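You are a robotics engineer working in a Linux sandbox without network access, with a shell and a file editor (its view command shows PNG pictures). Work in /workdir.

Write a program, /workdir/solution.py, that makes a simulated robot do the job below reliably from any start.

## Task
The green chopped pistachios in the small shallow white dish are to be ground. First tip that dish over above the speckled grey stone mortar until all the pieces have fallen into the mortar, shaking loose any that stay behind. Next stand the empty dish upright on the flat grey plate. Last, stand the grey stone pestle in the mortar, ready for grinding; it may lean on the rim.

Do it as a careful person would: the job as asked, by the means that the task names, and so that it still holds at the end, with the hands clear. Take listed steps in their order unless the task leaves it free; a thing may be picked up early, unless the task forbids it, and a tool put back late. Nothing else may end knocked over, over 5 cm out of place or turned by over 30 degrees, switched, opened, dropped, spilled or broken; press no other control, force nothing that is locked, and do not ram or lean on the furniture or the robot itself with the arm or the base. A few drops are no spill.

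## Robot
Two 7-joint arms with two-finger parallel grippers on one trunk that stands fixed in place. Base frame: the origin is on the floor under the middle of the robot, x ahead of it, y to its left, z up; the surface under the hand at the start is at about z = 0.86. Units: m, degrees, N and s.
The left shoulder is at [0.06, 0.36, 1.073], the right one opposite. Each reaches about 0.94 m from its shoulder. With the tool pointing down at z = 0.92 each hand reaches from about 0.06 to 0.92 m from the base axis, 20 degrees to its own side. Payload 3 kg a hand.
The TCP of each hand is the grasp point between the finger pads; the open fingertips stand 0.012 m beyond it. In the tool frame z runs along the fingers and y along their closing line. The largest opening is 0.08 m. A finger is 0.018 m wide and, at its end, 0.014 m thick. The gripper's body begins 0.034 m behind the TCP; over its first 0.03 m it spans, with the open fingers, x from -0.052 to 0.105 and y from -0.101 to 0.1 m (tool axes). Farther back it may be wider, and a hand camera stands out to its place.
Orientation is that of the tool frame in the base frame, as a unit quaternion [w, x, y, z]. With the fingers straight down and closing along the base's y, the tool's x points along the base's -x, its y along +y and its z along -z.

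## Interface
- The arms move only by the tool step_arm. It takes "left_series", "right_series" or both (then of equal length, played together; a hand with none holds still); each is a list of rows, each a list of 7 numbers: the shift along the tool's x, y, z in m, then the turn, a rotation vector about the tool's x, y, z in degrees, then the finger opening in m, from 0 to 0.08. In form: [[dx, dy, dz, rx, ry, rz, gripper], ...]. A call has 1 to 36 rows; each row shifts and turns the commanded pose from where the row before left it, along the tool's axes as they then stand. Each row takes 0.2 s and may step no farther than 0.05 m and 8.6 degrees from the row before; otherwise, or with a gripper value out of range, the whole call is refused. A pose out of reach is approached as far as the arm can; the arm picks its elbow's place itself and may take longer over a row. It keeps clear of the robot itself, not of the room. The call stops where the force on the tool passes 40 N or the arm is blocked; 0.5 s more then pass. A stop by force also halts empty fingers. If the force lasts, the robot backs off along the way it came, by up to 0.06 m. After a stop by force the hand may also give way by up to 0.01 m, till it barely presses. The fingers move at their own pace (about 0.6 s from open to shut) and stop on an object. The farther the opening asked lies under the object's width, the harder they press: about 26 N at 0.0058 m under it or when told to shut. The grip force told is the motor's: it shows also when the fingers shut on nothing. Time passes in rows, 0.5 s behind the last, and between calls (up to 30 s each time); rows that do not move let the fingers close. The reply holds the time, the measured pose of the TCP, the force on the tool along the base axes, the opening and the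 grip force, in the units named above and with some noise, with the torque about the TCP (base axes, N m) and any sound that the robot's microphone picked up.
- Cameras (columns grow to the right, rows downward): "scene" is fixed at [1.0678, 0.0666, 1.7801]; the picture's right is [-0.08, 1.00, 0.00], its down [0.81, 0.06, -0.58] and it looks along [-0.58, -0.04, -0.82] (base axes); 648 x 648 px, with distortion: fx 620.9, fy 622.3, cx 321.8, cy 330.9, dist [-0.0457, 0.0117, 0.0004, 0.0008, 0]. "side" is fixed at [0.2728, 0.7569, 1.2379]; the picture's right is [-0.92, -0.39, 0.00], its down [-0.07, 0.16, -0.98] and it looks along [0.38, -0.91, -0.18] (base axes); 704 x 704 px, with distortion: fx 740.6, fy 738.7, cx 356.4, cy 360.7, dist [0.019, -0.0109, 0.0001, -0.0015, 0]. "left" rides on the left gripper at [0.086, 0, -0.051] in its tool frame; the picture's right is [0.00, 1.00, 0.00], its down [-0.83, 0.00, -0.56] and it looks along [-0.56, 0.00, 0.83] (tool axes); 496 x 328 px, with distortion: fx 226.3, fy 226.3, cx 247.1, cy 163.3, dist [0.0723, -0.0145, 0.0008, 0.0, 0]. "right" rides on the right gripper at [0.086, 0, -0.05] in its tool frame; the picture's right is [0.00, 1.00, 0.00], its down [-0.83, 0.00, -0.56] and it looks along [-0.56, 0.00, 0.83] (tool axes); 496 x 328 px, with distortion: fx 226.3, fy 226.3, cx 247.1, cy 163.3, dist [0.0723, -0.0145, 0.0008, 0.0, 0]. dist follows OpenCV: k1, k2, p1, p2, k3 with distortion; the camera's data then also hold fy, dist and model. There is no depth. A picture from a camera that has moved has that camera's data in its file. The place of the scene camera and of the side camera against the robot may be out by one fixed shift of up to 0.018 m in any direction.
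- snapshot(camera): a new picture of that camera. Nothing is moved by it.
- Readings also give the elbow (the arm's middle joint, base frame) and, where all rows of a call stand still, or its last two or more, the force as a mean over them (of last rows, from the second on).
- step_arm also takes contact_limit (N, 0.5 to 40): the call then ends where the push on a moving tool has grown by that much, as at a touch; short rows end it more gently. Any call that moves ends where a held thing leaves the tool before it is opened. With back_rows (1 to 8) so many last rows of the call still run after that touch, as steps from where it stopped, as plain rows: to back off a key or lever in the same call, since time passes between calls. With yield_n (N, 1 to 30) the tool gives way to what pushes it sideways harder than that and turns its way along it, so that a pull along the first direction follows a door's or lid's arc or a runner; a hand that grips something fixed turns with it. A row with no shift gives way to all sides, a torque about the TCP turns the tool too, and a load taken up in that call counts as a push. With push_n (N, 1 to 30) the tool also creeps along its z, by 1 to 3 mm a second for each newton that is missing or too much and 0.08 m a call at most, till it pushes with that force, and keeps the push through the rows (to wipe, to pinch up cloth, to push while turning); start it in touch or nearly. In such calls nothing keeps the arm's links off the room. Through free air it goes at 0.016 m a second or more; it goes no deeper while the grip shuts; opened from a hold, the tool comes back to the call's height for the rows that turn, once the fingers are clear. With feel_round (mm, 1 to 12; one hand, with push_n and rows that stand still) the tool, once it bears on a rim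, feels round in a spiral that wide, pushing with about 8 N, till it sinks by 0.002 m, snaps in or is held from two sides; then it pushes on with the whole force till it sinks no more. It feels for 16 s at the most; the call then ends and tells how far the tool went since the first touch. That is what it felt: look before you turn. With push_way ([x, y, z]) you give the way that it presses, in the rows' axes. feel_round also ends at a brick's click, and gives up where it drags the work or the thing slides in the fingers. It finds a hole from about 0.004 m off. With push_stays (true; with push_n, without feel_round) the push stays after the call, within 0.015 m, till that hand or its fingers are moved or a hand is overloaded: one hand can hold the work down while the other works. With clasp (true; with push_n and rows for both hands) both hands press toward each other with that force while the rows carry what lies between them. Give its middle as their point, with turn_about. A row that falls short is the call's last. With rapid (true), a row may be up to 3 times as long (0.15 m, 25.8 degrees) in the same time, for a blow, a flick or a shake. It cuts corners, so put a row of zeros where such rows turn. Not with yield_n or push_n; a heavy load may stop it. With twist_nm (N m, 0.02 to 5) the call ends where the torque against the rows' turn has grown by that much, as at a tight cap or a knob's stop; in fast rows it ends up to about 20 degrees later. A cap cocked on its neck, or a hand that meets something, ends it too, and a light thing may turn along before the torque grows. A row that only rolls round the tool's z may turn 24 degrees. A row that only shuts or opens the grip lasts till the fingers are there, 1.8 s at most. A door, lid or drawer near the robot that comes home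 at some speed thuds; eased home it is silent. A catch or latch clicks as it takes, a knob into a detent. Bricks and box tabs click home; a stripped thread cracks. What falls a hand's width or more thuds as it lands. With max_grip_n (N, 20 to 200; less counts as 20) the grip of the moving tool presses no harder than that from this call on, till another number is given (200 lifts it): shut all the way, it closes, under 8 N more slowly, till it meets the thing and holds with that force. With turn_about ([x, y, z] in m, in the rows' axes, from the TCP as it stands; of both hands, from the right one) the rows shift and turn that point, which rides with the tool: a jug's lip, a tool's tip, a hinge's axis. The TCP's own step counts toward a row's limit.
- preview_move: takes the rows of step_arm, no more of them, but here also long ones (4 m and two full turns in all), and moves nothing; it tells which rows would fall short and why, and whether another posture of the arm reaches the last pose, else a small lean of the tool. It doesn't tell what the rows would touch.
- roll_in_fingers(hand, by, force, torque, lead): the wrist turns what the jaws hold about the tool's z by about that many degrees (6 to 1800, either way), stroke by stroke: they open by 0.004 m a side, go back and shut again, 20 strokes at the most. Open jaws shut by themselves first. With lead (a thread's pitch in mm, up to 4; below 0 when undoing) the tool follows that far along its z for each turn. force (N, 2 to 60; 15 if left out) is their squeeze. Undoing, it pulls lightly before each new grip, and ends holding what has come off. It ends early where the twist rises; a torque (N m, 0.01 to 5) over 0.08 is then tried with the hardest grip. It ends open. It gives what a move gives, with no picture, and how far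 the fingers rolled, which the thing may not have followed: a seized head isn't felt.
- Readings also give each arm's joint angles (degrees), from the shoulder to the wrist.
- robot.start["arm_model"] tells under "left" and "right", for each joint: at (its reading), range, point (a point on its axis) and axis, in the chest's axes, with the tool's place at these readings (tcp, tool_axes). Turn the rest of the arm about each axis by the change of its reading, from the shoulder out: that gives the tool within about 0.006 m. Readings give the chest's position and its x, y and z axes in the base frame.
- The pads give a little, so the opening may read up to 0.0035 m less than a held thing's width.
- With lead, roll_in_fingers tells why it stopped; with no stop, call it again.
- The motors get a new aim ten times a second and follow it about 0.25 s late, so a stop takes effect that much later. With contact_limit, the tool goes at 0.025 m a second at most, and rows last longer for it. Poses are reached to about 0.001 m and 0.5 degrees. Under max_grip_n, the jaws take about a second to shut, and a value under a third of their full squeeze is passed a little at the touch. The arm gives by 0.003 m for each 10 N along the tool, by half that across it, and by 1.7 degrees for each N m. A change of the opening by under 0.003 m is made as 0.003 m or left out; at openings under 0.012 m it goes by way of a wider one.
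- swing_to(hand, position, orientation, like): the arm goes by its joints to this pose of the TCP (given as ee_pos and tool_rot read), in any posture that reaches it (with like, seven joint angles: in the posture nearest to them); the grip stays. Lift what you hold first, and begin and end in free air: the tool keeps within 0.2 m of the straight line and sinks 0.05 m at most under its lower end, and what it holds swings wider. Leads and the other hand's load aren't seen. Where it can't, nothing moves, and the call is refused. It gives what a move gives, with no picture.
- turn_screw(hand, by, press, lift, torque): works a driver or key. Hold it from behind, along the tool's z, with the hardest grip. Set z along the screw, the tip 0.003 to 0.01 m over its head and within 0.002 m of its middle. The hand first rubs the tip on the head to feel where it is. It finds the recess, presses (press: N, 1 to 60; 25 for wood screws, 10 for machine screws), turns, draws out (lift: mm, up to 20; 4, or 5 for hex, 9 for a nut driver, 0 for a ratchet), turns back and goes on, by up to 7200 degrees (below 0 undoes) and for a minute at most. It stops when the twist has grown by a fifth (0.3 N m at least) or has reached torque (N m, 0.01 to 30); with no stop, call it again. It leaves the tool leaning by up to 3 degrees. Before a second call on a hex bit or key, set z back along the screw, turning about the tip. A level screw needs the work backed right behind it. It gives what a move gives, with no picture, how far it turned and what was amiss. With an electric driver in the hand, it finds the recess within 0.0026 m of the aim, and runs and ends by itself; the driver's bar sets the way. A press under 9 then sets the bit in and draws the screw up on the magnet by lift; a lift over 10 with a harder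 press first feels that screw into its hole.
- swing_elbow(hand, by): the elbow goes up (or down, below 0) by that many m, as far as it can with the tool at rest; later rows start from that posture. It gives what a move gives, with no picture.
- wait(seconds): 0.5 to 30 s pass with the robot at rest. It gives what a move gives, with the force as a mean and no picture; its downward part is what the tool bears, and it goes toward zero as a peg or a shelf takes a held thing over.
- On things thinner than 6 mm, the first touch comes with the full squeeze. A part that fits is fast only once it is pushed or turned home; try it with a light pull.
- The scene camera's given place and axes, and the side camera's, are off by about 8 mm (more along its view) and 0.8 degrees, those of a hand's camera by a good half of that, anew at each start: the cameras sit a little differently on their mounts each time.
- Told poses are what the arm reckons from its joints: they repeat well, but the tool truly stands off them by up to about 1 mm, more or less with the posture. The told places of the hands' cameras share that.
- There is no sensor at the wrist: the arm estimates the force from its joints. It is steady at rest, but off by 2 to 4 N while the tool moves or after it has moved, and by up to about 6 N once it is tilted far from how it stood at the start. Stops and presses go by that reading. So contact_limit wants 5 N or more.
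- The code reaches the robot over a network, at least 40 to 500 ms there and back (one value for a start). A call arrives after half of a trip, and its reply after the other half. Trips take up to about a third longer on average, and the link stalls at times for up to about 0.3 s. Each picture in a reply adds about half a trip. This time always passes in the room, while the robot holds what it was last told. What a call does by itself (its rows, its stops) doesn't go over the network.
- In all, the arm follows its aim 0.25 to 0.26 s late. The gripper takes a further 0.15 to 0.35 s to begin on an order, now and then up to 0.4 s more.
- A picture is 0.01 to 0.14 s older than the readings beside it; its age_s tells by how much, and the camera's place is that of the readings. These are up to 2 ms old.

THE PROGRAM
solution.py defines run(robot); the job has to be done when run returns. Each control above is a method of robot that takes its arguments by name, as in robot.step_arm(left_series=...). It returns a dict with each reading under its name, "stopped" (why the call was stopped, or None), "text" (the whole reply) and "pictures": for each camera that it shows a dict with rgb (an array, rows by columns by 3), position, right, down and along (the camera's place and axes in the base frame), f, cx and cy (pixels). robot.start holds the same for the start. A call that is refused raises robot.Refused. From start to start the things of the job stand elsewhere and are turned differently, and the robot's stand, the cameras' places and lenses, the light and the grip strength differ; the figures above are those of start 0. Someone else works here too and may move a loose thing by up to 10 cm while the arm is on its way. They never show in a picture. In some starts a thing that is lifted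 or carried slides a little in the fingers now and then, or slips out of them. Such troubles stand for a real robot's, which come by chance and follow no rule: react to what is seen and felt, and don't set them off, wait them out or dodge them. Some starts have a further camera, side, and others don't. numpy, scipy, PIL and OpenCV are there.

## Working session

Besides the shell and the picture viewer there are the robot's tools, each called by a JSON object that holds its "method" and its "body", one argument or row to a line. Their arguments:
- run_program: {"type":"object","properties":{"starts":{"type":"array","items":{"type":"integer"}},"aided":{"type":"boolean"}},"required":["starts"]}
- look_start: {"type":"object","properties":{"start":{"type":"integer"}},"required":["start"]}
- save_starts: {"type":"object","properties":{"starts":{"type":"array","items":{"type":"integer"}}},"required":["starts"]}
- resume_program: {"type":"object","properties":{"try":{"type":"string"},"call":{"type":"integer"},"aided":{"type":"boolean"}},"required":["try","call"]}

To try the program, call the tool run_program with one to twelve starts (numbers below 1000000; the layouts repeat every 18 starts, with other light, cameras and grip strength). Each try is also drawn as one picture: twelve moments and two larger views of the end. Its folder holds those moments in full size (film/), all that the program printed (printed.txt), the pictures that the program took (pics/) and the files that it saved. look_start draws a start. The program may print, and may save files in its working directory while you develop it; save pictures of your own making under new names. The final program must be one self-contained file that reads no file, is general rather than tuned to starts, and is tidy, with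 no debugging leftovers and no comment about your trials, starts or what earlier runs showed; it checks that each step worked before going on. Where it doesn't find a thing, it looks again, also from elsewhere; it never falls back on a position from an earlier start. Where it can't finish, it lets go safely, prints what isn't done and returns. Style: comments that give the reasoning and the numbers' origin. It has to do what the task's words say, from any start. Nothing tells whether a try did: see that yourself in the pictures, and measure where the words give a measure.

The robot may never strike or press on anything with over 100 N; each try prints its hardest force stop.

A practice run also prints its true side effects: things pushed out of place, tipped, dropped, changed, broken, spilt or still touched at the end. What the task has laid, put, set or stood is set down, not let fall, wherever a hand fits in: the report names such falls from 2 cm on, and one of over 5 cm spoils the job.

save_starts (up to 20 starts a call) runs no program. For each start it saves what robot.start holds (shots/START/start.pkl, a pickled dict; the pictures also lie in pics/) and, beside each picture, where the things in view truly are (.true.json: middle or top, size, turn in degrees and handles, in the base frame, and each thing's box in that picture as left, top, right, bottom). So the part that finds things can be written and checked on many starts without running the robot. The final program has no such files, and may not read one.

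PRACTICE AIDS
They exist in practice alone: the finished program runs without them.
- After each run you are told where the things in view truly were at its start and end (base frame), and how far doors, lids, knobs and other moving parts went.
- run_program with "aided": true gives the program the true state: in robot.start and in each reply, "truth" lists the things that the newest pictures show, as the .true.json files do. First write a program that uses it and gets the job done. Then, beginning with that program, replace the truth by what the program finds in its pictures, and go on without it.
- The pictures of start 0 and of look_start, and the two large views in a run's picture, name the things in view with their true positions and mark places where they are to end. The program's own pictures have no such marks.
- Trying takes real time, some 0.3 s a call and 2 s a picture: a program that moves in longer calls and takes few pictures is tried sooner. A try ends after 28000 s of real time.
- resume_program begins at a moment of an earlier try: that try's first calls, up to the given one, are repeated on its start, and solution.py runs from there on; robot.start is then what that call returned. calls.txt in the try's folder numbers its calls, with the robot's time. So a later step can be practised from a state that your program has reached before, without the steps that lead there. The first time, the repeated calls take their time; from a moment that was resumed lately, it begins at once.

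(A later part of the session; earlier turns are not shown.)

```bash
cd /workdir && cat src/e_job.py
```

```text
# ---------------------------------------------------------------- the table, and getting about over it

CELL = 0.005
CELLS = on_table(places(CELL)).reshape(*[len(np.arange(low, high, CELL)) for low, high in AREA], 3)
LOW_CLUTTER, TALL_CLUTTER = 0.05, 0.125         # heights taken for small things, and for those over 0.14 m wide
PASSAGE = TABLE + 0.13                          # what travels stays above this: over the mortar and tall clutter


def disc(radius):
    return cv2.getStructuringElement(cv2.MORPH_ELLIPSE, (2 * round(radius / CELL) + 1,) * 2)


def distances(mask):
    """For each cell, how far off the nearest marked one is."""
    return ndimage.distance_transform_edt(~mask) * CELL if mask.any() else np.ones(mask.shape)


def cell_values(grid, points):
    return ndimage.map_coordinates(grid, np.moveaxis(points[..., :2] - CELLS[0, 0, :2], -1, 0) / CELL, order=1, mode='nearest')


def hull(name, place):
    """Points on a thing's columns, whose hull covers it."""
    tops, radii = COLUMNS[name][:, :3], COLUMNS[name][:, 3]
    rings = (tops[:, None] + heading(np.arange(0.0, 360, 30)) * (radii[:, None, None] + 0.006)).reshape(-1, 3)
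    return carried(place, np.concatenate([rings + UP * 0.004, rings - UP * (DEPTHS[name] + 0.004)]))


class Workplace:
    """What is known of the things and the arms, how it is kept up to date, and how the arms get about."""

    def __init__(self, robot):
        self.robot = robot
        self.arms = [Arm(robot, 'left'), Arm(robot, 'right')]
        self.at = {}                            # pose of each thing, as last seen standing
        self.doubted = set()                    # things that have to be looked for before the next move
        self.holder = self.hold = self.in_hand = None       # arm, Hold, and the thing's pose in the tool frame
        self.low_clutter = self.tall_clutter = self.inland = np.ones(CELLS.shape[:2])

    @property
    def held(self):
        return self.hold.name if self.hold else None

    def slipped(self):
        return self.hold is not None and self.holder.width < self.hold.widths[0] / 2

    def other(self, arm):
        return self.arms[arm is self.arms[0]]

    def view(self, arm, picture=None):
        """A hand camera's picture, with the robot's own parts left out."""
        picture = picture or self.robot.snapshot(camera=arm.side)['pictures'][arm.side]
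        view = View(picture, arm.pose[:3, :3] @ arm.camera_shift)
        view.hide_balls(*self.other(arm).body())
        view.hide_balls(*[part[:FINGERS] for part in arm.body()])
        return view

    def survey(self):
        """Set the hand cameras right, find the four things and map the rest of the table."""
        views = []
        for arm in self.arms:
            picture = self.robot.start['pictures'].get(arm.side) or self.robot.snapshot(camera=arm.side)['pictures'][arm.side]
            arm.camera_shift = camera_shift(View(picture), arm.pose, arm.width)
            views.append(self.view(arm, picture))
        for name in RESTING:
            if not self.sight(name, views):
                views.append(self.locate(name))
        self.map_table(views)

    def sight(self, name, views, near=None):
        """Search these views for a thing, and note its place if it shows."""
        place, score = max((find(name, view, near) for view in views), key=lambda fit: fit[1])
        if score >= SURE[name]:
            self.at[name] = place
            self.doubted.discard(name)
        return score >= SURE[name]

    def locate(self, name):
        """Look for a thing from above its last place, and then from all over the table; gives the view of it."""
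        known = [self.at[name][:3, 3]] * 2 if name in self.at else []
        spots = known + list(on_table(lattice((0.6, 0.8), (0.2, 0.0, -0.25))))
        for number, spot in enumerate(spots):
            paths = shift(spot) @ lookouts([0.30, 0.38], [[10], [25], [40]][number % 2 if known else 0:][:2])
            options = [(cost, arm, path) for arm in self.arms if arm is not self.holder
                       for cost, path in zip(self.rate(arm, paths, OPEN), paths)]
            try:
                arm = self.set_out(options)[1]
            except OutOfReach:
                continue
            view = self.view(arm)
            if self.sight(name, [view], spot if number < len(known) else None):
                return view
        raise Failure(f'the {name} cannot be found')

    def check(self, name, *views):
        """Look whether a thing is still in its place, right before a move that depends on that."""
        if self.held:
            for view in views:
                view.hide(hull(self.held, self.holder.pose @ self.in_hand))
        before = self.at[name]
        place, score = max((refine(name, view, before) for view in views), key=lambda fit: fit[1])
        if score < SURE[name] or apart(place[:3, 3], before[:3, 3]) > 0.02:
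            self.doubted.add(name)
            raise Trouble(f'the {name} is not where it was')
        self.at[name] = place

    def check_grip(self):
        """Feel that the thing is still held, and see how it now sits in the fingers; gives the picture."""
        arm = self.holder
        if self.slipped():
            raise Trouble(f'the {self.held} has slipped out')
        view = self.view(arm)
        in_hand, score = fit_held(self.held, view, arm.pose, self.in_hand)
        if score >= SURE[self.held]:
            self.in_hand = in_hand
        return view

    def map_table(self, views):
        """Mark as clutter what no view shows as bare table, and measure the bare room round the mortar."""
        bare = np.zeros(CELLS.shape[:2], bool)
        busy = bare.copy()
        for view in views:
            seen, plain = view.sample(CELLS, view.plain)
            # Specks and veins go first; closing then fills the outlines of white bowls.
            rough = cv2.morphologyEx((seen & (plain < 0.5)).astype(np.uint8), cv2.MORPH_OPEN, np.ones((2, 2)))
            rough = cv2.morphologyEx(rough, cv2.MORPH_CLOSE, disc(0.015)) > 0
            bare |= seen & ~rough
            for name, place in self.at.items():
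                view.hide(hull(name, place))
            busy |= rough & view.sample(CELLS)[0]
        clutter = cv2.morphologyEx((busy & ~bare).astype(np.uint8), cv2.MORPH_OPEN, disc(0.01))      # drops the table's edges
        self.low_clutter = distances(clutter > 0)
        self.tall_clutter = distances(cv2.morphologyEx(cv2.morphologyEx(clutter, cv2.MORPH_CLOSE, disc(0.04)), cv2.MORPH_OPEN, disc(0.07)) > 0)
        # The table top is taken to be the hull of the bare patch that the mortar stands in.
        patches = ndimage.label(distances(~bare) > 0.012)[0]
        counts = np.bincount(patches[apart(CELLS, self.at['mortar'][:3, 3]) < 0.15], minlength=2)
        top = np.zeros(bare.shape, np.uint8)
        if patches.any():
            cv2.fillConvexPoly(top, cv2.convexHull(cv2.findNonZero((patches == counts[1:].argmax() + 1).astype(np.uint8))), 1)
        self.inland = distances(top == 0)

    def obstacles(self, gone=None):
        """(name, top, radius) of the columns of the things that stand on the table."""
        for name in sorted((self.at.keys() & COLUMNS.keys()) - {gone, self.held}):
            for top, radius in zip(carried(self.at[name], COLUMNS[name][:, :3]), COLUMNS[name][:, 3]):
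                yield name, top, radius

    def room(self, points, gone=None):
        """How much bare table there is round these points."""
        return np.min([cell_values(np.minimum(self.low_clutter, self.inland), points)]
                      + [apart(points, top) - radius for _, top, radius in self.obstacles(gone)], 0)

    def rate(self, arm, paths, opening, target=None, gone=None, joints=None, avoid=None):
        """A cost for each tool path, infinite if it is out of reach or hits something.

        The fingers may come near the target, and the thing that is gone (or held) is not in the way.
        """
        postures, costs = arm.postures(paths, joints)
        centres, radii = arm.balls(postures, opening)
        height = centres[..., 2]
        gaps = height - TABLE - radii
        gaps[..., :FINGERS] = np.inf
        for name, top, radius in self.obstacles(gone):
            gap = np.hypot((apart(centres, top) - radius).clip(0), (height - top[2]).clip(0)) - radii
            first = FINGERS if name == target else 0
            gaps[..., first:] = np.minimum(gaps, gap)[..., first:]
        gaps = gaps.min(1)
        costs += np.where(gaps.min(1) < 0.002, np.inf, np.exp(-gaps.clip(0) / 0.012).sum(1))
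        # The clutter's heights are only assumed, so it makes a path dear but not impossible.
        for grid, top, weight in ((self.low_clutter, LOW_CLUTTER, 1.0), (self.tall_clutter, TALL_CLUTTER, 0.2)):
            gaps = np.hypot(cell_values(grid, centres), (height - TABLE - top).clip(0)) - radii
            costs += weight * np.exp(-gaps.min(1).clip(-0.015) / 0.012).sum(1)
        if avoid is not None:
            gaps = np.array([(cdist(path.reshape(-1, 3), avoid[0]) - avoid[1] - np.tile(radii, len(path))[:, None]).min() for path in centres])
            costs += np.where(gaps < 0.025, np.inf, 2 * np.exp(-gaps.clip(0) / 0.04))
        return costs

    def way_to(self, arm, path, avoid=None):
        """The better way to a path's first pose, high enough for whatever hangs from the hand; None if there is none."""
        below = arm.aim[2, 3] - hull(self.held, arm.aim @ self.in_hand)[:, 2].min() if arm is self.holder else 0.03
        ways = arm.ways_to(path[0], PASSAGE + below)
        _, costs = arm.postures(np.concatenate([ways[:, 1:], [path] * 2], 1), arm.joints)
        if avoid is not None:
            costs += self.rate(arm, ways[:, 1:], arm.opening, joints=arm.joints, avoid=avoid)
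        return ways[costs.argmin()] if np.isfinite(costs.min()) else None

    def stand_by(self, arm, busy, path, watched):
        """Bring the idle arm out of the busy one's path, and to where it has the watched thing in view."""
        centres, radii = busy.balls(busy.postures(path[None], busy.joints)[0][0], busy.opening)
        spots = [arm.aim, arm.rest, arm.aside]
        if watched and arm is not self.holder:
            spots += list((shift(self.at[watched][:3, 3]) @ lookouts([0.38, 0.48], [30, 45]))[:, 0])
        spots = np.array(spots)
        costs = self.rate(arm, spots[:, None], arm.opening, avoid=(centres.reshape(-1, 3), np.tile(radii, len(centres))))
        costs += 2 * norm((spots - arm.aim)[:, :3, 3], axis=1) + 0.5 * (np.arange(len(spots)) > 0)
        if watched:
            costs += 5 * blocked(spots, self.at[watched][:3, 3], centres[-3:], radii)
        for index in np.argsort(costs)[:8]:
            if not np.isfinite(costs[index]):
                break
            if index == 0:
                return True
            way = self.way_to(arm, spots[index:index + 1], busy.body())
            if way is not None and arm.reaches(way):
                arm.go([*way, spots[index]], STEADY if arm is self.holder else BRISK)
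                return True
        return False

    def set_out(self, options, watched=None):
        """Go to the start of the cheapest (cost, arm, tool path, ...) that the robot can follow, and give that option."""
        for option in sorted((option for option in options if np.isfinite(option[0])), key=lambda option: option[0])[:10]:
            arm, path = option[1:3]
            way = self.way_to(arm, path)
            if way is None:
                continue
            whole = np.concatenate([way, path])
            if self.stand_by(self.other(arm), arm, whole, watched) and arm.reaches(whole):
                arm.go([*way, path[0]], STEADY if arm is self.holder else BRISK)
                return option
        raise OutOfReach('no arm has a way there')


def blocked(tools, target, centres, radii):
    """For cameras on tools at these poses: the share of a target's surroundings that is out of view or behind balls."""
    eyes = carried(tools, CAMERA[None])
    rays = target + heading(np.arange(0.0, 360, 45)) * 0.07 + UP * 0.04 - eyes
    sight = tools[:, None, :3, :3] @ turn(Y, -28) @ UP
    offsets = centres.reshape(-1, 3) - eyes[:, :, None]
    along = (dot(offsets, rays[:, :, None]) / dot(rays, rays)[:, :, None]).clip(0, 1)
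    behind = norm(offsets - along * rays[:, :, None], axis=-1).reshape(len(tools), -1, len(centres), len(radii)) < radii
    astray = (angle_between(rays, sight) > 24) | (norm(rays, axis=-1) > 0.58)
    return (behind.any(-1) | astray[..., None]).mean((1, 2))


# ---------------------------------------------------------------- the job

ATTEMPTS = 6                                    # for each step


class Job(Workplace):

    def tools(self, goal, paths, in_hand=None):
        """The tool poses that take the held thing along paths to a goal."""
        return self.at[goal] @ paths @ inv(self.in_hand if in_hand is None else in_hand)

    def outlook(self, arm, name, grip, goal, paths):
        """Cost of the best path on to a goal, if the thing is taken with this grip."""
        return self.rate(arm, self.tools(goal, paths, inv(grip)), 0.01, goal, gone=name).min()

    def take(self, hold, outlook, watched=None):
        """Pick a thing up with the arm and grip that suit both its place and the outlook on what comes next."""
        name, ideal = hold.name, hold.grips[0]
        paths = np.array([hold.paths(grip) for grip in hold.grips])
        options = []
        for arm in self.arms:
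            rated = self.rate(arm, self.at[name] @ np.concatenate(paths), hold.opening, name).reshape(paths.shape[:2])
            for grip, choices, costs in zip(hold.grips, paths, rated):
                if np.isfinite(costs.min()):
                    askew = angle_between(grip[:3, 2], ideal[:3, 2]) + np.degrees(np.arccos(min(abs(grip[:3, 1] @ ideal[:3, 1]), 1)))
                    # The camera sees most of a pestle from its thin end.
                    costs = costs + outlook(arm, grip) + 0.02 * askew + 0.5 * (name == 'pestle' and grip[0, 0] < 0)
                    options += [(cost, arm, self.at[name] @ path, grip, path) for cost, path in zip(costs, choices)]
        _, arm, _, grip, path = self.set_out(options, watched)
        arm.grip(hold.opening)
        self.check(name, self.view(arm))
        arm.go(self.at[name] @ path[1], STEADY)
        self.check(name, self.view(arm))
        arm.go(self.at[name] @ path[1], GENTLE)
        arm.go(self.at[name] @ path[2], GENTLE, contact_limit=TOUCH + 2)
        arm.grip(0.0)
        if not hold.widths[0] < arm.width < hold.widths[1]:
            self.doubted.add(name)
            raise Trouble(f'the grip on the {name} reads {arm.width:.4f} m')
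        self.holder, self.hold, self.in_hand = arm, hold, inv(grip)
        arm.go(self.at[name] @ path[3:-1], GENTLE)
        arm.go(self.at[name] @ path[-1], STEADY)

    def carry(self, goal, paths):
        """Bring the held thing to the start of the best of these paths, and give that path."""
        tools = self.tools(goal, paths)
        costs = self.rate(self.holder, tools, self.holder.width, goal)
        costs += 0.002 * norm(rotation_vector(tools[:, 0] @ inv(self.holder.aim)), axis=1)
        return self.set_out(zip(costs, itertools.repeat(self.holder), tools, paths), goal if goal in COLUMNS else None)[3]

    def check_both(self, goal):
        """Look at the held thing and at its goal, which the idle hand's camera watches."""
        own = self.check_grip()
        if goal in COLUMNS:
            self.check(goal, own, self.view(self.other(self.holder)))

    def lower(self, goal, place):
        """Down till the held thing is felt to stand, or is 2 mm lower than where it should."""
        self.holder.move(shift(UP * -0.002) @ self.tools(goal, place), GENTLE, contact_limit=TOUCH)
        if self.slipped():
            raise Trouble(f'the {self.held} has slipped out')
        above = (self.holder.pose - self.tools(goal, place))[2, 3]
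        if above > 0.012:
            self.doubted |= {goal} & COLUMNS.keys()
            raise Trouble(f'the {self.held} touched something {above:.3f} m too high')

    def release(self):
        arm, hold = self.holder, self.hold
        self.at[hold.name] = arm.pose @ self.in_hand
        self.holder = self.hold = None
        arm.grip(hold.opening)
        arm.go(arm.aim @ back(0.05), (0.01, 3))
        arm.go(arm.raised(arm.aim, max(PASSAGE + 0.03, arm.aim[2, 3] + 0.05)), STEADY)
        return arm

    def set_down(self, goal, paths):
        path = self.carry(goal, paths)
        self.check_both(goal)
        self.holder.go(self.tools(goal, path[1]), STEADY)
        self.check_both(goal)
        self.holder.go(self.tools(goal, path[1]), GENTLE)
        self.lower(goal, path[2])
        return self.release()

    def put_aside(self):
        """Stand the dish on a bare spot that both arms reach well, with room for the hand round it."""
        reach = np.max([apart(CELLS, arm.shoulder) for arm in self.arms], 0)
        worth = 5 * self.room(CELLS).clip(max=0.10) - reach.clip(0.72)
        self.at['spot'] = shift(CELLS.reshape(-1, 3)[worth.argmax()])
        self.set_down('spot', settings())

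    def slide_pestle(self):
        """Draw the pestle over bare table to where its thin end can be taken."""
        slides = spin(Y, -PESTLE_SLOPE) @ SLIDES
        ends = self.at['pestle'] @ slides @ spin(Y, PESTLE_SLOPE)
        raised = np.concatenate([raisings(grip) for grip in BY_THIN_END.grips])
        costs = np.min([self.rate(arm, np.concatenate(ends[:, None, None] @ raised), BY_THIN_END.opening, gone='pestle')
                        .reshape(len(ends), -1).min(1) for arm in self.arms], 0).clip(max=20)
        swept = carried(np.array([between(self.at['pestle'], end, [0.25, 0.5, 0.75, 1]) for end in ends]), np.outer(PESTLE_BALLS[:, 0], X))
        room = self.room(swept, 'pestle') - PESTLE_BALLS[:, 1]
        room_now = self.room(carried(self.at['pestle'], np.outer(PESTLE_BALLS[:, 0], X)), 'pestle') - PESTLE_BALLS[:, 1]
        costs += np.where(room.min((1, 2)) < min(room_now.min(), 0.015), np.inf, 2 * np.exp(-room[:, -1].min(1) / 0.03))
        # Held by the bulb, the pestle trails its thin end on the table, so it can only be pulled.
        sideways = np.where(angle_between(SLIDES[:, :3, 3], -X) > 35, np.inf, 1.0)
        self.take(BY_ANY_PART, lambda arm, grip: costs + (sideways if grip[0, 3] < PESTLE_BALANCE / 2 else 0))
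        self.release()

    def pour(self):
        if not self.held:
            self.take(BY_RIM, lambda arm, grip: self.outlook(arm, 'dish', grip, 'mortar', pourings())
                      + min(self.outlook(arm, 'dish', grip, 'plate', platings()), 5), 'mortar')
            self.check_both('mortar')
        arm = self.holder
        path = self.carry('mortar', pourings())
        self.check_both('mortar')
        arm.go(self.tools('mortar', path[:LAST_LOOK + 1]), (0.01, 4))
        self.check_both('mortar')
        arm.go(self.tools('mortar', path[LAST_LOOK:]), (0.004, 1.5))
        self.view(arm)
        top = self.tools('mortar', path[-1])
        arm.play(shift(np.outer([0.02, 0.0] * 4, UP)) @ top)
        self.view(arm)
        arm.go(self.tools('mortar', path[::-1]), STEADY)
        self.check_both('mortar')

    def stand_dish(self):
        if not self.held:
            self.take(BY_RIM, lambda arm, grip: min(self.outlook(arm, 'dish', grip, 'plate', platings()), 50), 'plate')
        try:
            arm = self.set_down('plate', platings())
        except OutOfReach:
            self.put_aside()
            raise Trouble('the plate is too far for this arm, so the dish was put down for the other')
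        self.view(arm)

    def stand_pestle(self):
        if not self.held:
            try:
                self.take(BY_THIN_END, lambda arm, grip: self.outlook(arm, 'pestle', hanging(grip), 'mortar', standings(15)), 'mortar')
            except OutOfReach:
                self.slide_pestle()
                self.doubted.add('pestle')
                raise Trouble('the hand could not get at the thin end of the pestle, so the pestle was moved')
            self.in_hand = inv(hanging(inv(self.in_hand)))
            self.check_both('mortar')
        arm = self.holder
        hanging_pose = arm.pose @ self.in_hand
        path = self.carry('mortar', standings(np.degrees(np.arcsin(hanging_pose[2, 2]))))
        self.check_both('mortar')
        arm.go(self.tools('mortar', path[0]), GENTLE)
        arm.go(self.tools('mortar', path[1]), GENTLE, contact_limit=TOUCH)
        self.lower('mortar', path[2])
        arm.move(shift(UP * max((arm.pose - self.tools('mortar', path[2]))[2, 3], 0)) @ self.tools('mortar', path[3]), GENTLE, contact_limit=TOUCH)
        self.release()
        self.view(arm), self.view(self.other(arm))

    def recover(self):
        """Back out of a step that went wrong, and look again for what is in doubt."""
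        if self.slipped():
            self.at[self.held] = self.holder.pose @ self.in_hand
            self.doubted.add(self.held)
            self.holder = self.hold = None
        for arm in self.arms:
            if arm is self.holder:
                if self.held == 'dish':
                    dish = arm.aim @ self.in_hand
                    level = pose(turn(UP, twist(dish)), dish[:3, 3] + UP * 0.04)
                    arm.move(level @ inv(self.in_hand), STEADY)
            elif arm.aim[2, 3] < PASSAGE:
                arm.grip(min(max(arm.opening, arm.width + 0.015), OPEN))
                arm.move(arm.aim @ back(PASSAGE + 0.03 - arm.aim[2, 3]), STEADY)
        for name in sorted(self.doubted):
            self.locate(name)

    def retire(self):
        for arm in sorted(self.arms, key=lambda arm: arm.aim[2, 3], reverse=True):
            way = arm.ways_to(arm.rest, 1.12)[0]
            self.set_out([(0, arm, arm.rest[None])])


def run(robot):
    job = Job(robot)
    steps = [(job.pour, 'the pistachios are not all in the mortar'), (job.stand_dish, 'the dish is not on the plate'),
             (job.stand_pestle, 'the pestle does not stand in the mortar')]
    try:
        job.survey()
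        while steps:
            for _ in range(ATTEMPTS):
                try:
                    steps[0][0]()
                    break
                except Trouble as trouble:
                    print(f'Trying again: {trouble}.')
                    job.recover()
            else:
                raise Failure('a step went wrong too often')
            steps.pop(0)
    except (Failure, Trouble) as failure:
        print(f'Giving up: {failure}.')
    job.retire()
    print('Not done: ' + '; '.join(words for _, words in steps) + '.' if steps else 'The job is done.')
```

```bash
cd /workdir && cat dev/aid.py dev/e4.py dev/tv.py dev/common.py
```

```text
# ======== development wrapper: truth in place of sight, with a log
import pickle, time
TRUTH = {}; LOG = []; JOB = []
USE_TRUTH = USE_TRUTH_FLAG
def _take(rep):
    for t in rep.get('truth', []) or []:
        if 'centre' in t:
            n = 'dish' if t['name'].startswith('dish') else t['name'].split()[-1]
            if n in RESTING: TRUTH[n] = t
    return rep
def true_pose(name, T=None):
    t = (T or TRUTH)[name]; c = np.array(t['centre'])
    if name == 'dish': return shift(c + UP * 0.0145)
    if name == 'pestle':
        a = unit(np.array(t['handles'][0]) - c); y = unit(np.cross(UP, a) + 1e-9)
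        return pose(np.c_[a, y, np.cross(a, y)], c - a * PESTLE_MIDDLE)
    return shift(on_table(c))
class Proxy:
    def __init__(s, r): s.r = r; s.start = _take(r.start); s.Refused = r.Refused; s.t = 0
    def step_arm(s, **k):
        rep = _take(s.r.step_arm(**k)); h = 'left' if 'left_series' in k else 'right'; s.t = rep['t']
        print(f"  t={rep['t']} {h} n={len(k[h+'_series'])} p={rep[h+'_ee_pos']} w={rep[h+'_width']} gf={rep[h+'_grip_force']} F={rep[h+'_force']} q={rep[h+'_joint angles']} stop={rep['stopped']}", [l for l in rep['text'].split('\n') if 'sound' in l or 'heard' in l] or '')
        return rep
    def preview_move(s, **k):
        rep = s.r.preview_move(**k)
        if 'short' in rep['text']: print('  preview', rep['text'][:200])
        return rep
    def snapshot(s, **k): return _take(s.r.snapshot(**k))
    def __getattr__(s, n): return getattr(s.r, n)
_view = Workplace.view
def view(self, arm, picture=None):
    picture = picture or self.robot.snapshot(camera=arm.side)['pictures'][arm.side]
    v = _view(self, arm, picture); JOB[:] = [self]
    import sys; f = sys._getframe(1); tag = []
    while f.f_code.co_name != 'run' and f.f_back: tag.append(f.f_code.co_name); f = f.f_back
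    v.number = len(LOG)
    LOG.append(dict(tag='<'.join(tag), side=arm.side, picture=picture, clear=v.clear.copy(), shift=arm.camera_shift, tool=arm.pose, width=arm.width, truth=dict(TRUTH), at=dict(self.at), t=self.robot.t,
                    held=self.held, holder=self.holder and self.holder.side, in_hand=self.in_hand, holder_pose=self.holder and self.holder.pose, calls=[]))
    return v
Workplace.view = view
def _wrap(fname):
    real = globals().get(fname)
    def f(name, view, *a):
        if USE_TRUTH:
            out = (true_pose(name), 1.0)
            if fname == 'fit_held':
                out = (a[1], 1.0)
                if name == 'pestle':
                    p = inv(a[0]) @ true_pose(name); x = unit(p[:3, 0] * [1, 0, 1]); y = a[1][:3, 1]
                    out = (pose(np.c_[x, y, np.cross(x, y)], p[:3, 3]), 1.0)
                t = TRUTH[name]; print(f'    held {name} tilt {t["tilt"]} off', np.round(1000 * (t['centre'] - carried(a[0] @ a[1], np.array([UP * -0.0145 if name == 'dish' else X * PESTLE_MIDDLE]))[0]), 1))
        else:
            t0 = time.process_time(); out = real(name, view, *a); err = ''
            if name in TRUTH and out[0] is not None:
                p = a[0] @ out[0] if fname == 'fit_held' else out[0]
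                err = np.round(1000 * (carried(p, np.array([{'dish': UP * -0.0145, 'pestle': X * PESTLE_MIDDLE, 'mortar': UP * 0.045, 'plate': UP * 0.01}[name]]))[0] - TRUTH[name]['centre']), 1)
            print(f'    {fname} {name} #{view.number} {LOG[view.number]["side"]} q={out[1]:.2f} err={err} p={np.round(out[0][:3,3],3) if out[0] is not None else None} cpu={time.process_time()-t0:.1f}')
        LOG[view.number]['calls'].append((fname, name, a, out))
        return out
    globals()[fname] = f
for _n in ('find', 'refine', 'fit_held'): _wrap(_n)
if USE_TRUTH: SURE = dict.fromkeys(RESTING, 0.5)
_run = run
def run(robot):
    TRUTH.clear(); LOG.clear()
    try: _run(Proxy(robot))
    finally:
        pickle.dump(LOG, open('log.pkl', 'wb'))
        if JOB: pickle.dump((JOB[0].low_clutter, JOB[0].tall_clutter, JOB[0].inland), open('maps.pkl', 'wb'))
def run(robot):
    robot=Proxy(robot); robot.step_arm=lambda **k:_take(robot.r.step_arm(**k))
    arm=Arm(robot,'left')
    def rel(tag,ref):
        t=TRUTH['dish']; c=(inv(arm.pose)@shift(t['centre']))[:3,3]
        print(f'   {tag}: w={arm.width} tilt={t["tilt"]} d(tool)={np.round(1000*(c-ref),1)}')
    first=True
    for z,lean,F in [(.891,16,200),(.891,16,20),(.888,16,20),(.888,20,20),(.885,20,20),(.885,25,20),(.888,20,200),(.885,22,200),(.891,16,200)]:
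        d=shift(np.array(TRUTH['dish']['centre'])+UP*.0145)@spin(UP,-45.)
        r=np.interp(z,[.884,.888,.891],[.0400,.0409,.0413])
        g=d@shift([-r,0,z-.8895])@spin(Y,-lean)@spin(UP,-90)@DOWN
        if first: arm.go(g@back(.13),BRISK); arm.grip(.016); first=False
        print('==',z,lean,F)
        arm.go(g@back(.03),STEADY,max_grip_n=F); arm.go(g,GENTLE); arm.grip(0.)
        ref=(inv(arm.pose)@shift(d[:3,3]-UP*.0145))[:3,3]; rel('shut',ref)
        up=shift(UP*.018)@g
        arm.go(up,GENTLE); rel('lift',ref)
        for k in range(3):
            arm.play(np.array([shift(X*.012*s+UP*.006*abs(s))@up for s in [1,0,-1,0]*3])); rel('move',ref)
        arm.move(shift(UP*.001)@g,GENTLE); arm.grip(.016); arm.go(g@back(.03),STEADY)
import sys,os,time; sys.path.insert(0,'dev')
from common import load,truth
exec(open('src/a_head.py').read()); exec(open('src/b_vision.py').read())
def quat2R(q): return Rotation.from_quat(q[1:]+q[:1]).as_matrix()
S=sorted(map(int,os.listdir('shots')))
import pickle
def crop(v,pts,S=380,mark=True,pad=.65):
    uv=v.project(pts); m=(uv.min(0)+uv.max(0))/2; h=(uv.max(0)-uv.min(0)).max()*pad
    k=S/(2*h); M=np.array([[k,0,S/2-k*m[0]],[0,k,S/2-k*m[1]]])
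    im=cv2.warpAffine(v.rgb.astype(np.uint8),M,(S,S),flags=cv2.INTER_CUBIC)
    for p in uv@M[:,:2].T+M[:,2]: cv2.circle(im,tuple(int(round(x)) for x in p),1,(255,0,0),-1)
    return im
def outline(f,*a):
    global stone_score
    keep=stone_score; got=[]
    stone_score=lambda v,p,n,c,w: got.append(p[0])
    f(*a); stone_score=keep; return got[0]
def sheet(ims,cols,out='pics/a.png'):
    while len(ims)%cols: ims.append(ims[0]*0)
    cv2.imwrite(out,np.vstack([np.hstack(ims[i:i+cols]) for i in range(0,len(ims),cols)])[:,:,::-1])
def label(im,t): cv2.putText(im,t,(3,14),0,.45,(255,255,0),1); return im
import numpy as np, cv2, json, pickle
def project(cam,P):
    P=np.asarray(P,float)-np.asarray(cam['position'])
    z=P@np.asarray(cam['along']); x=P@np.asarray(cam['right'])/z; y=P@np.asarray(cam['down'])/z
    k1,k2,p1,p2,k3=cam.get('dist',np.zeros(5)); r2=x*x+y*y; g=1+k1*r2+k2*r2*r2+k3*r2**3
    xd=x*g+2*p1*x*y+p2*(r2+2*x*x); yd=y*g+p1*(r2+2*y*y)+2*p2*x*y
    return np.stack([cam['f']*xd+cam['cx'],cam.get('fy',cam['f'])*yd+cam['cy']],-1)
def load(s): return pickle.load(open(f'/workdir/shots/{s}/start.pkl','rb'))
def truth(s):
    th={}
    for c in ['scene','left','right','side']:
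        try: T=json.load(open(f'/workdir/shots/{s}/pics/000_{c}.true.json'))['things']
        except FileNotFoundError: continue
        for t in T:
            if 'centre' in t: th[t['name'].split()[-1] if 'dish' not in t['name'] else 'dish']=t
    return th
```

```bash
cd /workdir; ls runs runs/*| head -120; cat shots/0/pics/000_left.true.json | head -80
```

```text
runs:
002_start0
003_start0
004_start8
007_start0
007_start3
007_start6
008_start0
008_start6

runs/002_start0:
calls.txt
film
film.png
log.pkl
pics
printed.txt
solution.py

runs/003_start0:
calls.txt
film
film.png
log.pkl
pics
printed.txt
solution.py

runs/004_start8:
calls.txt
film
film.png
log.pkl
pics
printed.txt
solution.py

runs/007_start0:
calls.txt
film
film.png
log.pkl
maps.pkl
pics
printed.txt
solution.py

runs/007_start3:
calls.txt
film
film.png
log.pkl
maps.pkl
pics
printed.txt
solution.py

runs/007_start6:
calls.txt
film
film.png
log.pkl
maps.pkl
pics
printed.txt
solution.py

runs/008_start0:
calls.txt
film
film.png
pics
printed.txt
solution.py

runs/008_start6:
calls.txt
film
film.png
pics
printed.txt
solution.py
{"time_s": 0.0, "things": [{"name": "dish of chopped pistachios", "centre": [0.782, 0.055, 0.875], "size": [0.085, 0.083, 0.03], "yaw": 9.0, "tilt": 0, "foot_top_z": [0.86, 0.89], "box": [100, 163, 143, 197]}, {"name": "mortar", "centre": [0.546, 0.083, 0.905], "size": [0.13, 0.127, 0.09], "yaw": 17.0, "tilt": 0, "foot_top_z": [0.86, 0.95], "box": [2, 9, 131, 118]}, {"name": "side plate", "centre": [0.545, -0.225, 0.87], "size": [0.2, 0.197, 0.02], "yaw": 159.0, "tilt": 0, "foot_top_z": [0.86, 0.88]}, {"name": "pestle", "centre": [0.776, 0.217, 0.879], "size": [0.151, 0.039, 0.039], "yaw": 166.0, "tilt": 0, "foot_top_z": [0.86, 0.899], "handles": [[0.805, 0.209, 0.876]], "box": [189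, 145, 212, 202]}, {"name": "mortar", "top": [0.546, 0.083, 0.884], "size": [0.056, 0.056], "yaw": 17.0}]}
```

View /workdir/start0/pics/000_scene.png

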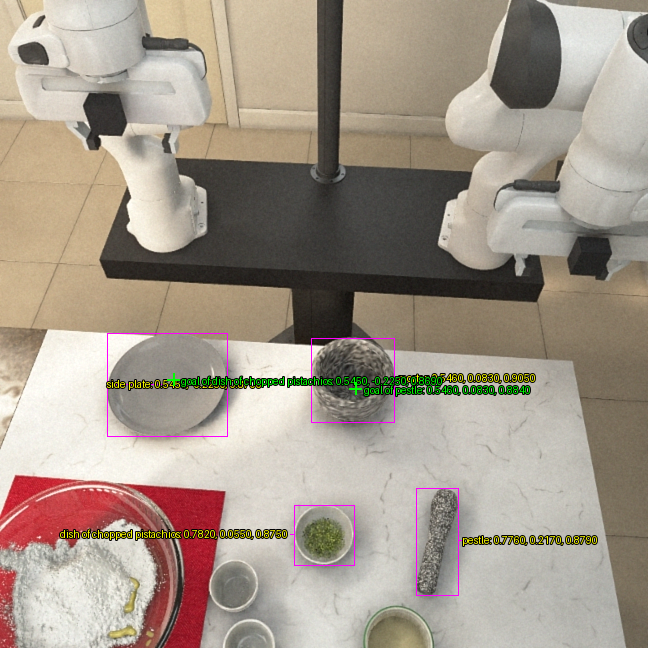

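View /workdir/start0/pics/000_left.png

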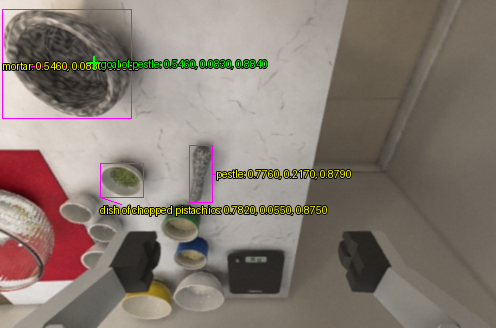

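```bash
cd /workdir && cat runs/008_start0/printed.txt; echo; cat runs/008_start6/printed.txt
```

```text
== 0.891 16 200
   shut: w=0.0043 tilt=1 d(tool)=[-0.  -1.4 -0.4]
   lift: w=0.0043 tilt=0 d(tool)=[-0.  -2.2 -0.6]
   move: w=0.0043 tilt=0 d(tool)=[-0.  -1.5 -0.6]
   move: w=0.0043 tilt=0 d(tool)=[ 0.2 -1.4  0.2]
   move: w=0.0043 tilt=0 d(tool)=[-0.5 -1.5 -1.1]
== 0.891 16 20
   shut: w=0.0043 tilt=1 d(tool)=[-0.  -1.4 -0.4]
   lift: w=0.0043 tilt=1 d(tool)=[-0.3 -0.9 -1. ]
   move: w=0.0043 tilt=0 d(tool)=[-0.  -1.4 -0.2]
   move: w=0.0043 tilt=0 d(tool)=[ 0.2 -1.8 -0.6]
   move: w=0.0043 tilt=0 d(tool)=[-0.3 -1.5 -0.6]
== 0.888 16 20
   shut: w=0.0046 tilt=1 d(tool)=[-0.  -1.4 -0.4]
   lift: w=0.0043 tilt=1 d(tool)=[-0.4 -1.6 -0.5]
   move: w=0.0038 tilt=1 d(tool)=[-0.3 -1.1  0.6]
   move: w=0.0038 tilt=1 d(tool)=[-0.5 -0.9  0.6]
   move: w=0.0038 tilt=1 d(tool)=[-0.3 -1.4  0.3]
== 0.888 20 20
   shut: w=0.0038 tilt=4 d(tool)=[-0.7  0.  -2.1]
   lift: w=0.0038 tilt=4 d(tool)=[-0.5  0.7 -1.1]
   move: w=0.0035 tilt=4 d(tool)=[-0.4  0.1 -1.6]
   move: w=0.0035 tilt=4 d(tool)=[-0.6  0.4 -1.7]
   move: w=0.003 tilt=4 d(tool)=[-0.5  0.5 -0.8]
== 0.885 20 20
   shut: w=0.0084 tilt=0 d(tool)=[0. 0. 0.]
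   lift: w=0.0084 tilt=1 d(tool)=[ 0.1  0.3 -0.2]
   move: w=0.0084 tilt=1 d(tool)=[ 0.1 -0.7  0.2]
   move: w=0.0084 tilt=1 d(tool)=[ 0.1 -0.9  0.7]
   move: w=0.0084 tilt=1 d(tool)=[ 0.5 -0.5  0.3]
== 0.885 25 20
   shut: w=0.0081 tilt=4 d(tool)=[ 0.7  1.1 -0.6]
   lift: w=0.0081 tilt=3 d(tool)=[-0.   1.3 -1. ]
   move: w=0.0081 tilt=4 d(tool)=[ 0.3  1.3 -1.5]
   move: w=0.0081 tilt=4 d(tool)=[ 0.6  1.6 -0.8]
   move: w=0.0027 tilt=8 d(tool)=[-0.9  0.5  2.6]
== 0.888 20 200
   shut: w=0.0027 tilt=5 d(tool)=[ 0.   0.7 -1.9]
   lift: w=0.0027 tilt=4 d(tool)=[-0.4  0.8 -1.3]
   move: w=0.0027 tilt=4 d(tool)=[-0.   0.5 -1.4]
   move: w=0.0027 tilt=4 d(tool)=[ 0.5  0.6 -1.2]
   move: w=0.0027 tilt=4 d(tool)=[ 0.4  0.9 -1.3]
== 0.885 22 200
   shut: w=0.0081 tilt=0 d(tool)=[0. 0. 0.]
   lift: w=0.0081 tilt=0 d(tool)=[ 0.6  0.3 -0.1]
   move: w=0.003 tilt=4 d(tool)=[ 1.8 -0.9 10.7]
   move: w=0.003 tilt=4 d(tool)=[ 2.1 -1.  10.8]
   move: w=0.003 tilt=4 d(tool)=[ 1.7 -0.6 10.3]
Traceback (most recent call last):
  File "solution.py", line 1242, in run
    arm.move(shift(UP*.001)@g,GENTLE); arm.grip(.016); arm.go(g@back(.03),STEADY)
                                                       ~~~~~~^^^^^^^^^^^^^^^^^^^^
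  File "solution.py", line 611, in go
    raise Trouble(f'the {self.side} arm stopped: {stopped}')
<run_path>.Trouble: the left arm stopped: it fell short

== 0.891 16 200
   shut: w=0.0042 tilt=0 d(tool)=[0. 0. 0.]
   lift: w=0.0042 tilt=0 d(tool)=[ 0.8  0.2 -0.2]
   move: w=0.0042 tilt=0 d(tool)=[-0.1  0.  -0.1]
   move: w=0.0042 tilt=0 d(tool)=[ 0.5  0.5 -0.6]
   move: w=0.0042 tilt=0 d(tool)=[ 0.5 -0.1 -0. ]
== 0.891 16 20
   shut: w=0.0044 tilt=1 d(tool)=[0. 0. 0.]
   lift: w=0.0044 tilt=1 d(tool)=[ 0.3 -0.  -0.6]
   move: w=0.0044 tilt=1 d(tool)=[ 0.1  0.  -0.3]
   move: w=0.0044 tilt=1 d(tool)=[ 0.1 -0.3 -0.2]
   move: w=0.0044 tilt=0 d(tool)=[-0.6 -0.3  0.1]
== 0.888 16 20
   shut: w=0.0046 tilt=1 d(tool)=[ 0.7 -0.7 -0.2]
   lift: w=0.0046 tilt=0 d(tool)=[ 0.8 -0.2 -0.7]
   move: w=0.0046 tilt=0 d(tool)=[ 0.1  0.  -0.6]
   move: w=0.0046 tilt=0 d(tool)=[-0.  -0.7 -1. ]
   move: w=0.0042 tilt=1 d(tool)=[-0.1 -0.9  2.7]
== 0.888 20 20
   shut: w=0.004 tilt=4 d(tool)=[ 0.7  1.  -0.7]
   lift: w=0.004 tilt=4 d(tool)=[ 0.2  0.8 -1.3]
   move: w=0.004 tilt=4 d(tool)=[ 0.3  0.1 -1.3]
   move: w=0.004 tilt=4 d(tool)=[ 0.4  0.4 -1.1]
   move: w=0.004 tilt=4 d(tool)=[ 0.7  0.8 -0.5]
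== 0.885 20 20
   shut: w=0.0084 tilt=2 d(tool)=[-0.   1.7 -0.5]
   lift: w=0.0084 tilt=2 d(tool)=[ 0.1  1.4 -0.4]
   move: w=0.0082 tilt=2 d(tool)=[ 0.1  1.6 -0.2]
   move: w=0.0082 tilt=2 d(tool)=[-0.   1.6 -0.2]
   move: w=0.0082 tilt=2 d(tool)=[ 0.5  1.8 -0.5]
== 0.885 25 20
   shut: w=0.0032 tilt=9 d(tool)=[ 2.1  3.6 -2.7]
   lift: w=0.0032 tilt=9 d(tool)=[ 2.   3.6 -2. ]
   move: w=0.0032 tilt=9 d(tool)=[ 1.3  3.1 -2.4]
   move: w=0.0032 tilt=9 d(tool)=[ 1.7  2.9 -2.3]
   move: w=0.0025 tilt=8 d(tool)=[1.2 2.6 4.5]
== 0.888 20 200
   shut: w=0.0082 tilt=0 d(tool)=[ 0.7 -0.7 -0.2]
   lift: w=0.008 tilt=2 d(tool)=[-0.1 -1.4  0.1]
   move: w=0.008 tilt=2 d(tool)=[ 0.6 -1.   0.5]
   move: w=0.008 tilt=2 d(tool)=[ 0.3 -0.6  0.8]
   move: w=0.008 tilt=3 d(tool)=[ 0.6 -0.9  1.3]
== 0.885 22 200
   shut: w=0.0086 tilt=1 d(tool)=[-0.   0.4 -0.9]
   lift: w=0.0086 tilt=3 d(tool)=[ 0.4 -0.9  0.2]
   move: w=0.0086 tilt=3 d(tool)=[ 0.1 -0.6  0.6]
   move: w=0.0086 tilt=4 d(tool)=[ 0.2 -0.8  0.8]
   move: w=0.0078 tilt=0 d(tool)=[0.8 0.6 1.3]
== 0.891 16 200
   shut: w=0.007 tilt=0 d(tool)=[0. 0. 0.]
   lift: w=0.0068 tilt=3 d(tool)=[-0.6 -1.1  2.1]
   move: w=0.0068 tilt=3 d(tool)=[ 0.  -0.4  1.5]
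   move: w=0.0023 tilt=0 d(tool)=[-0.6 -1.5  5.7]
   move: w=0.0023 tilt=0 d(tool)=[-0.9 -1.6  6.6]
```

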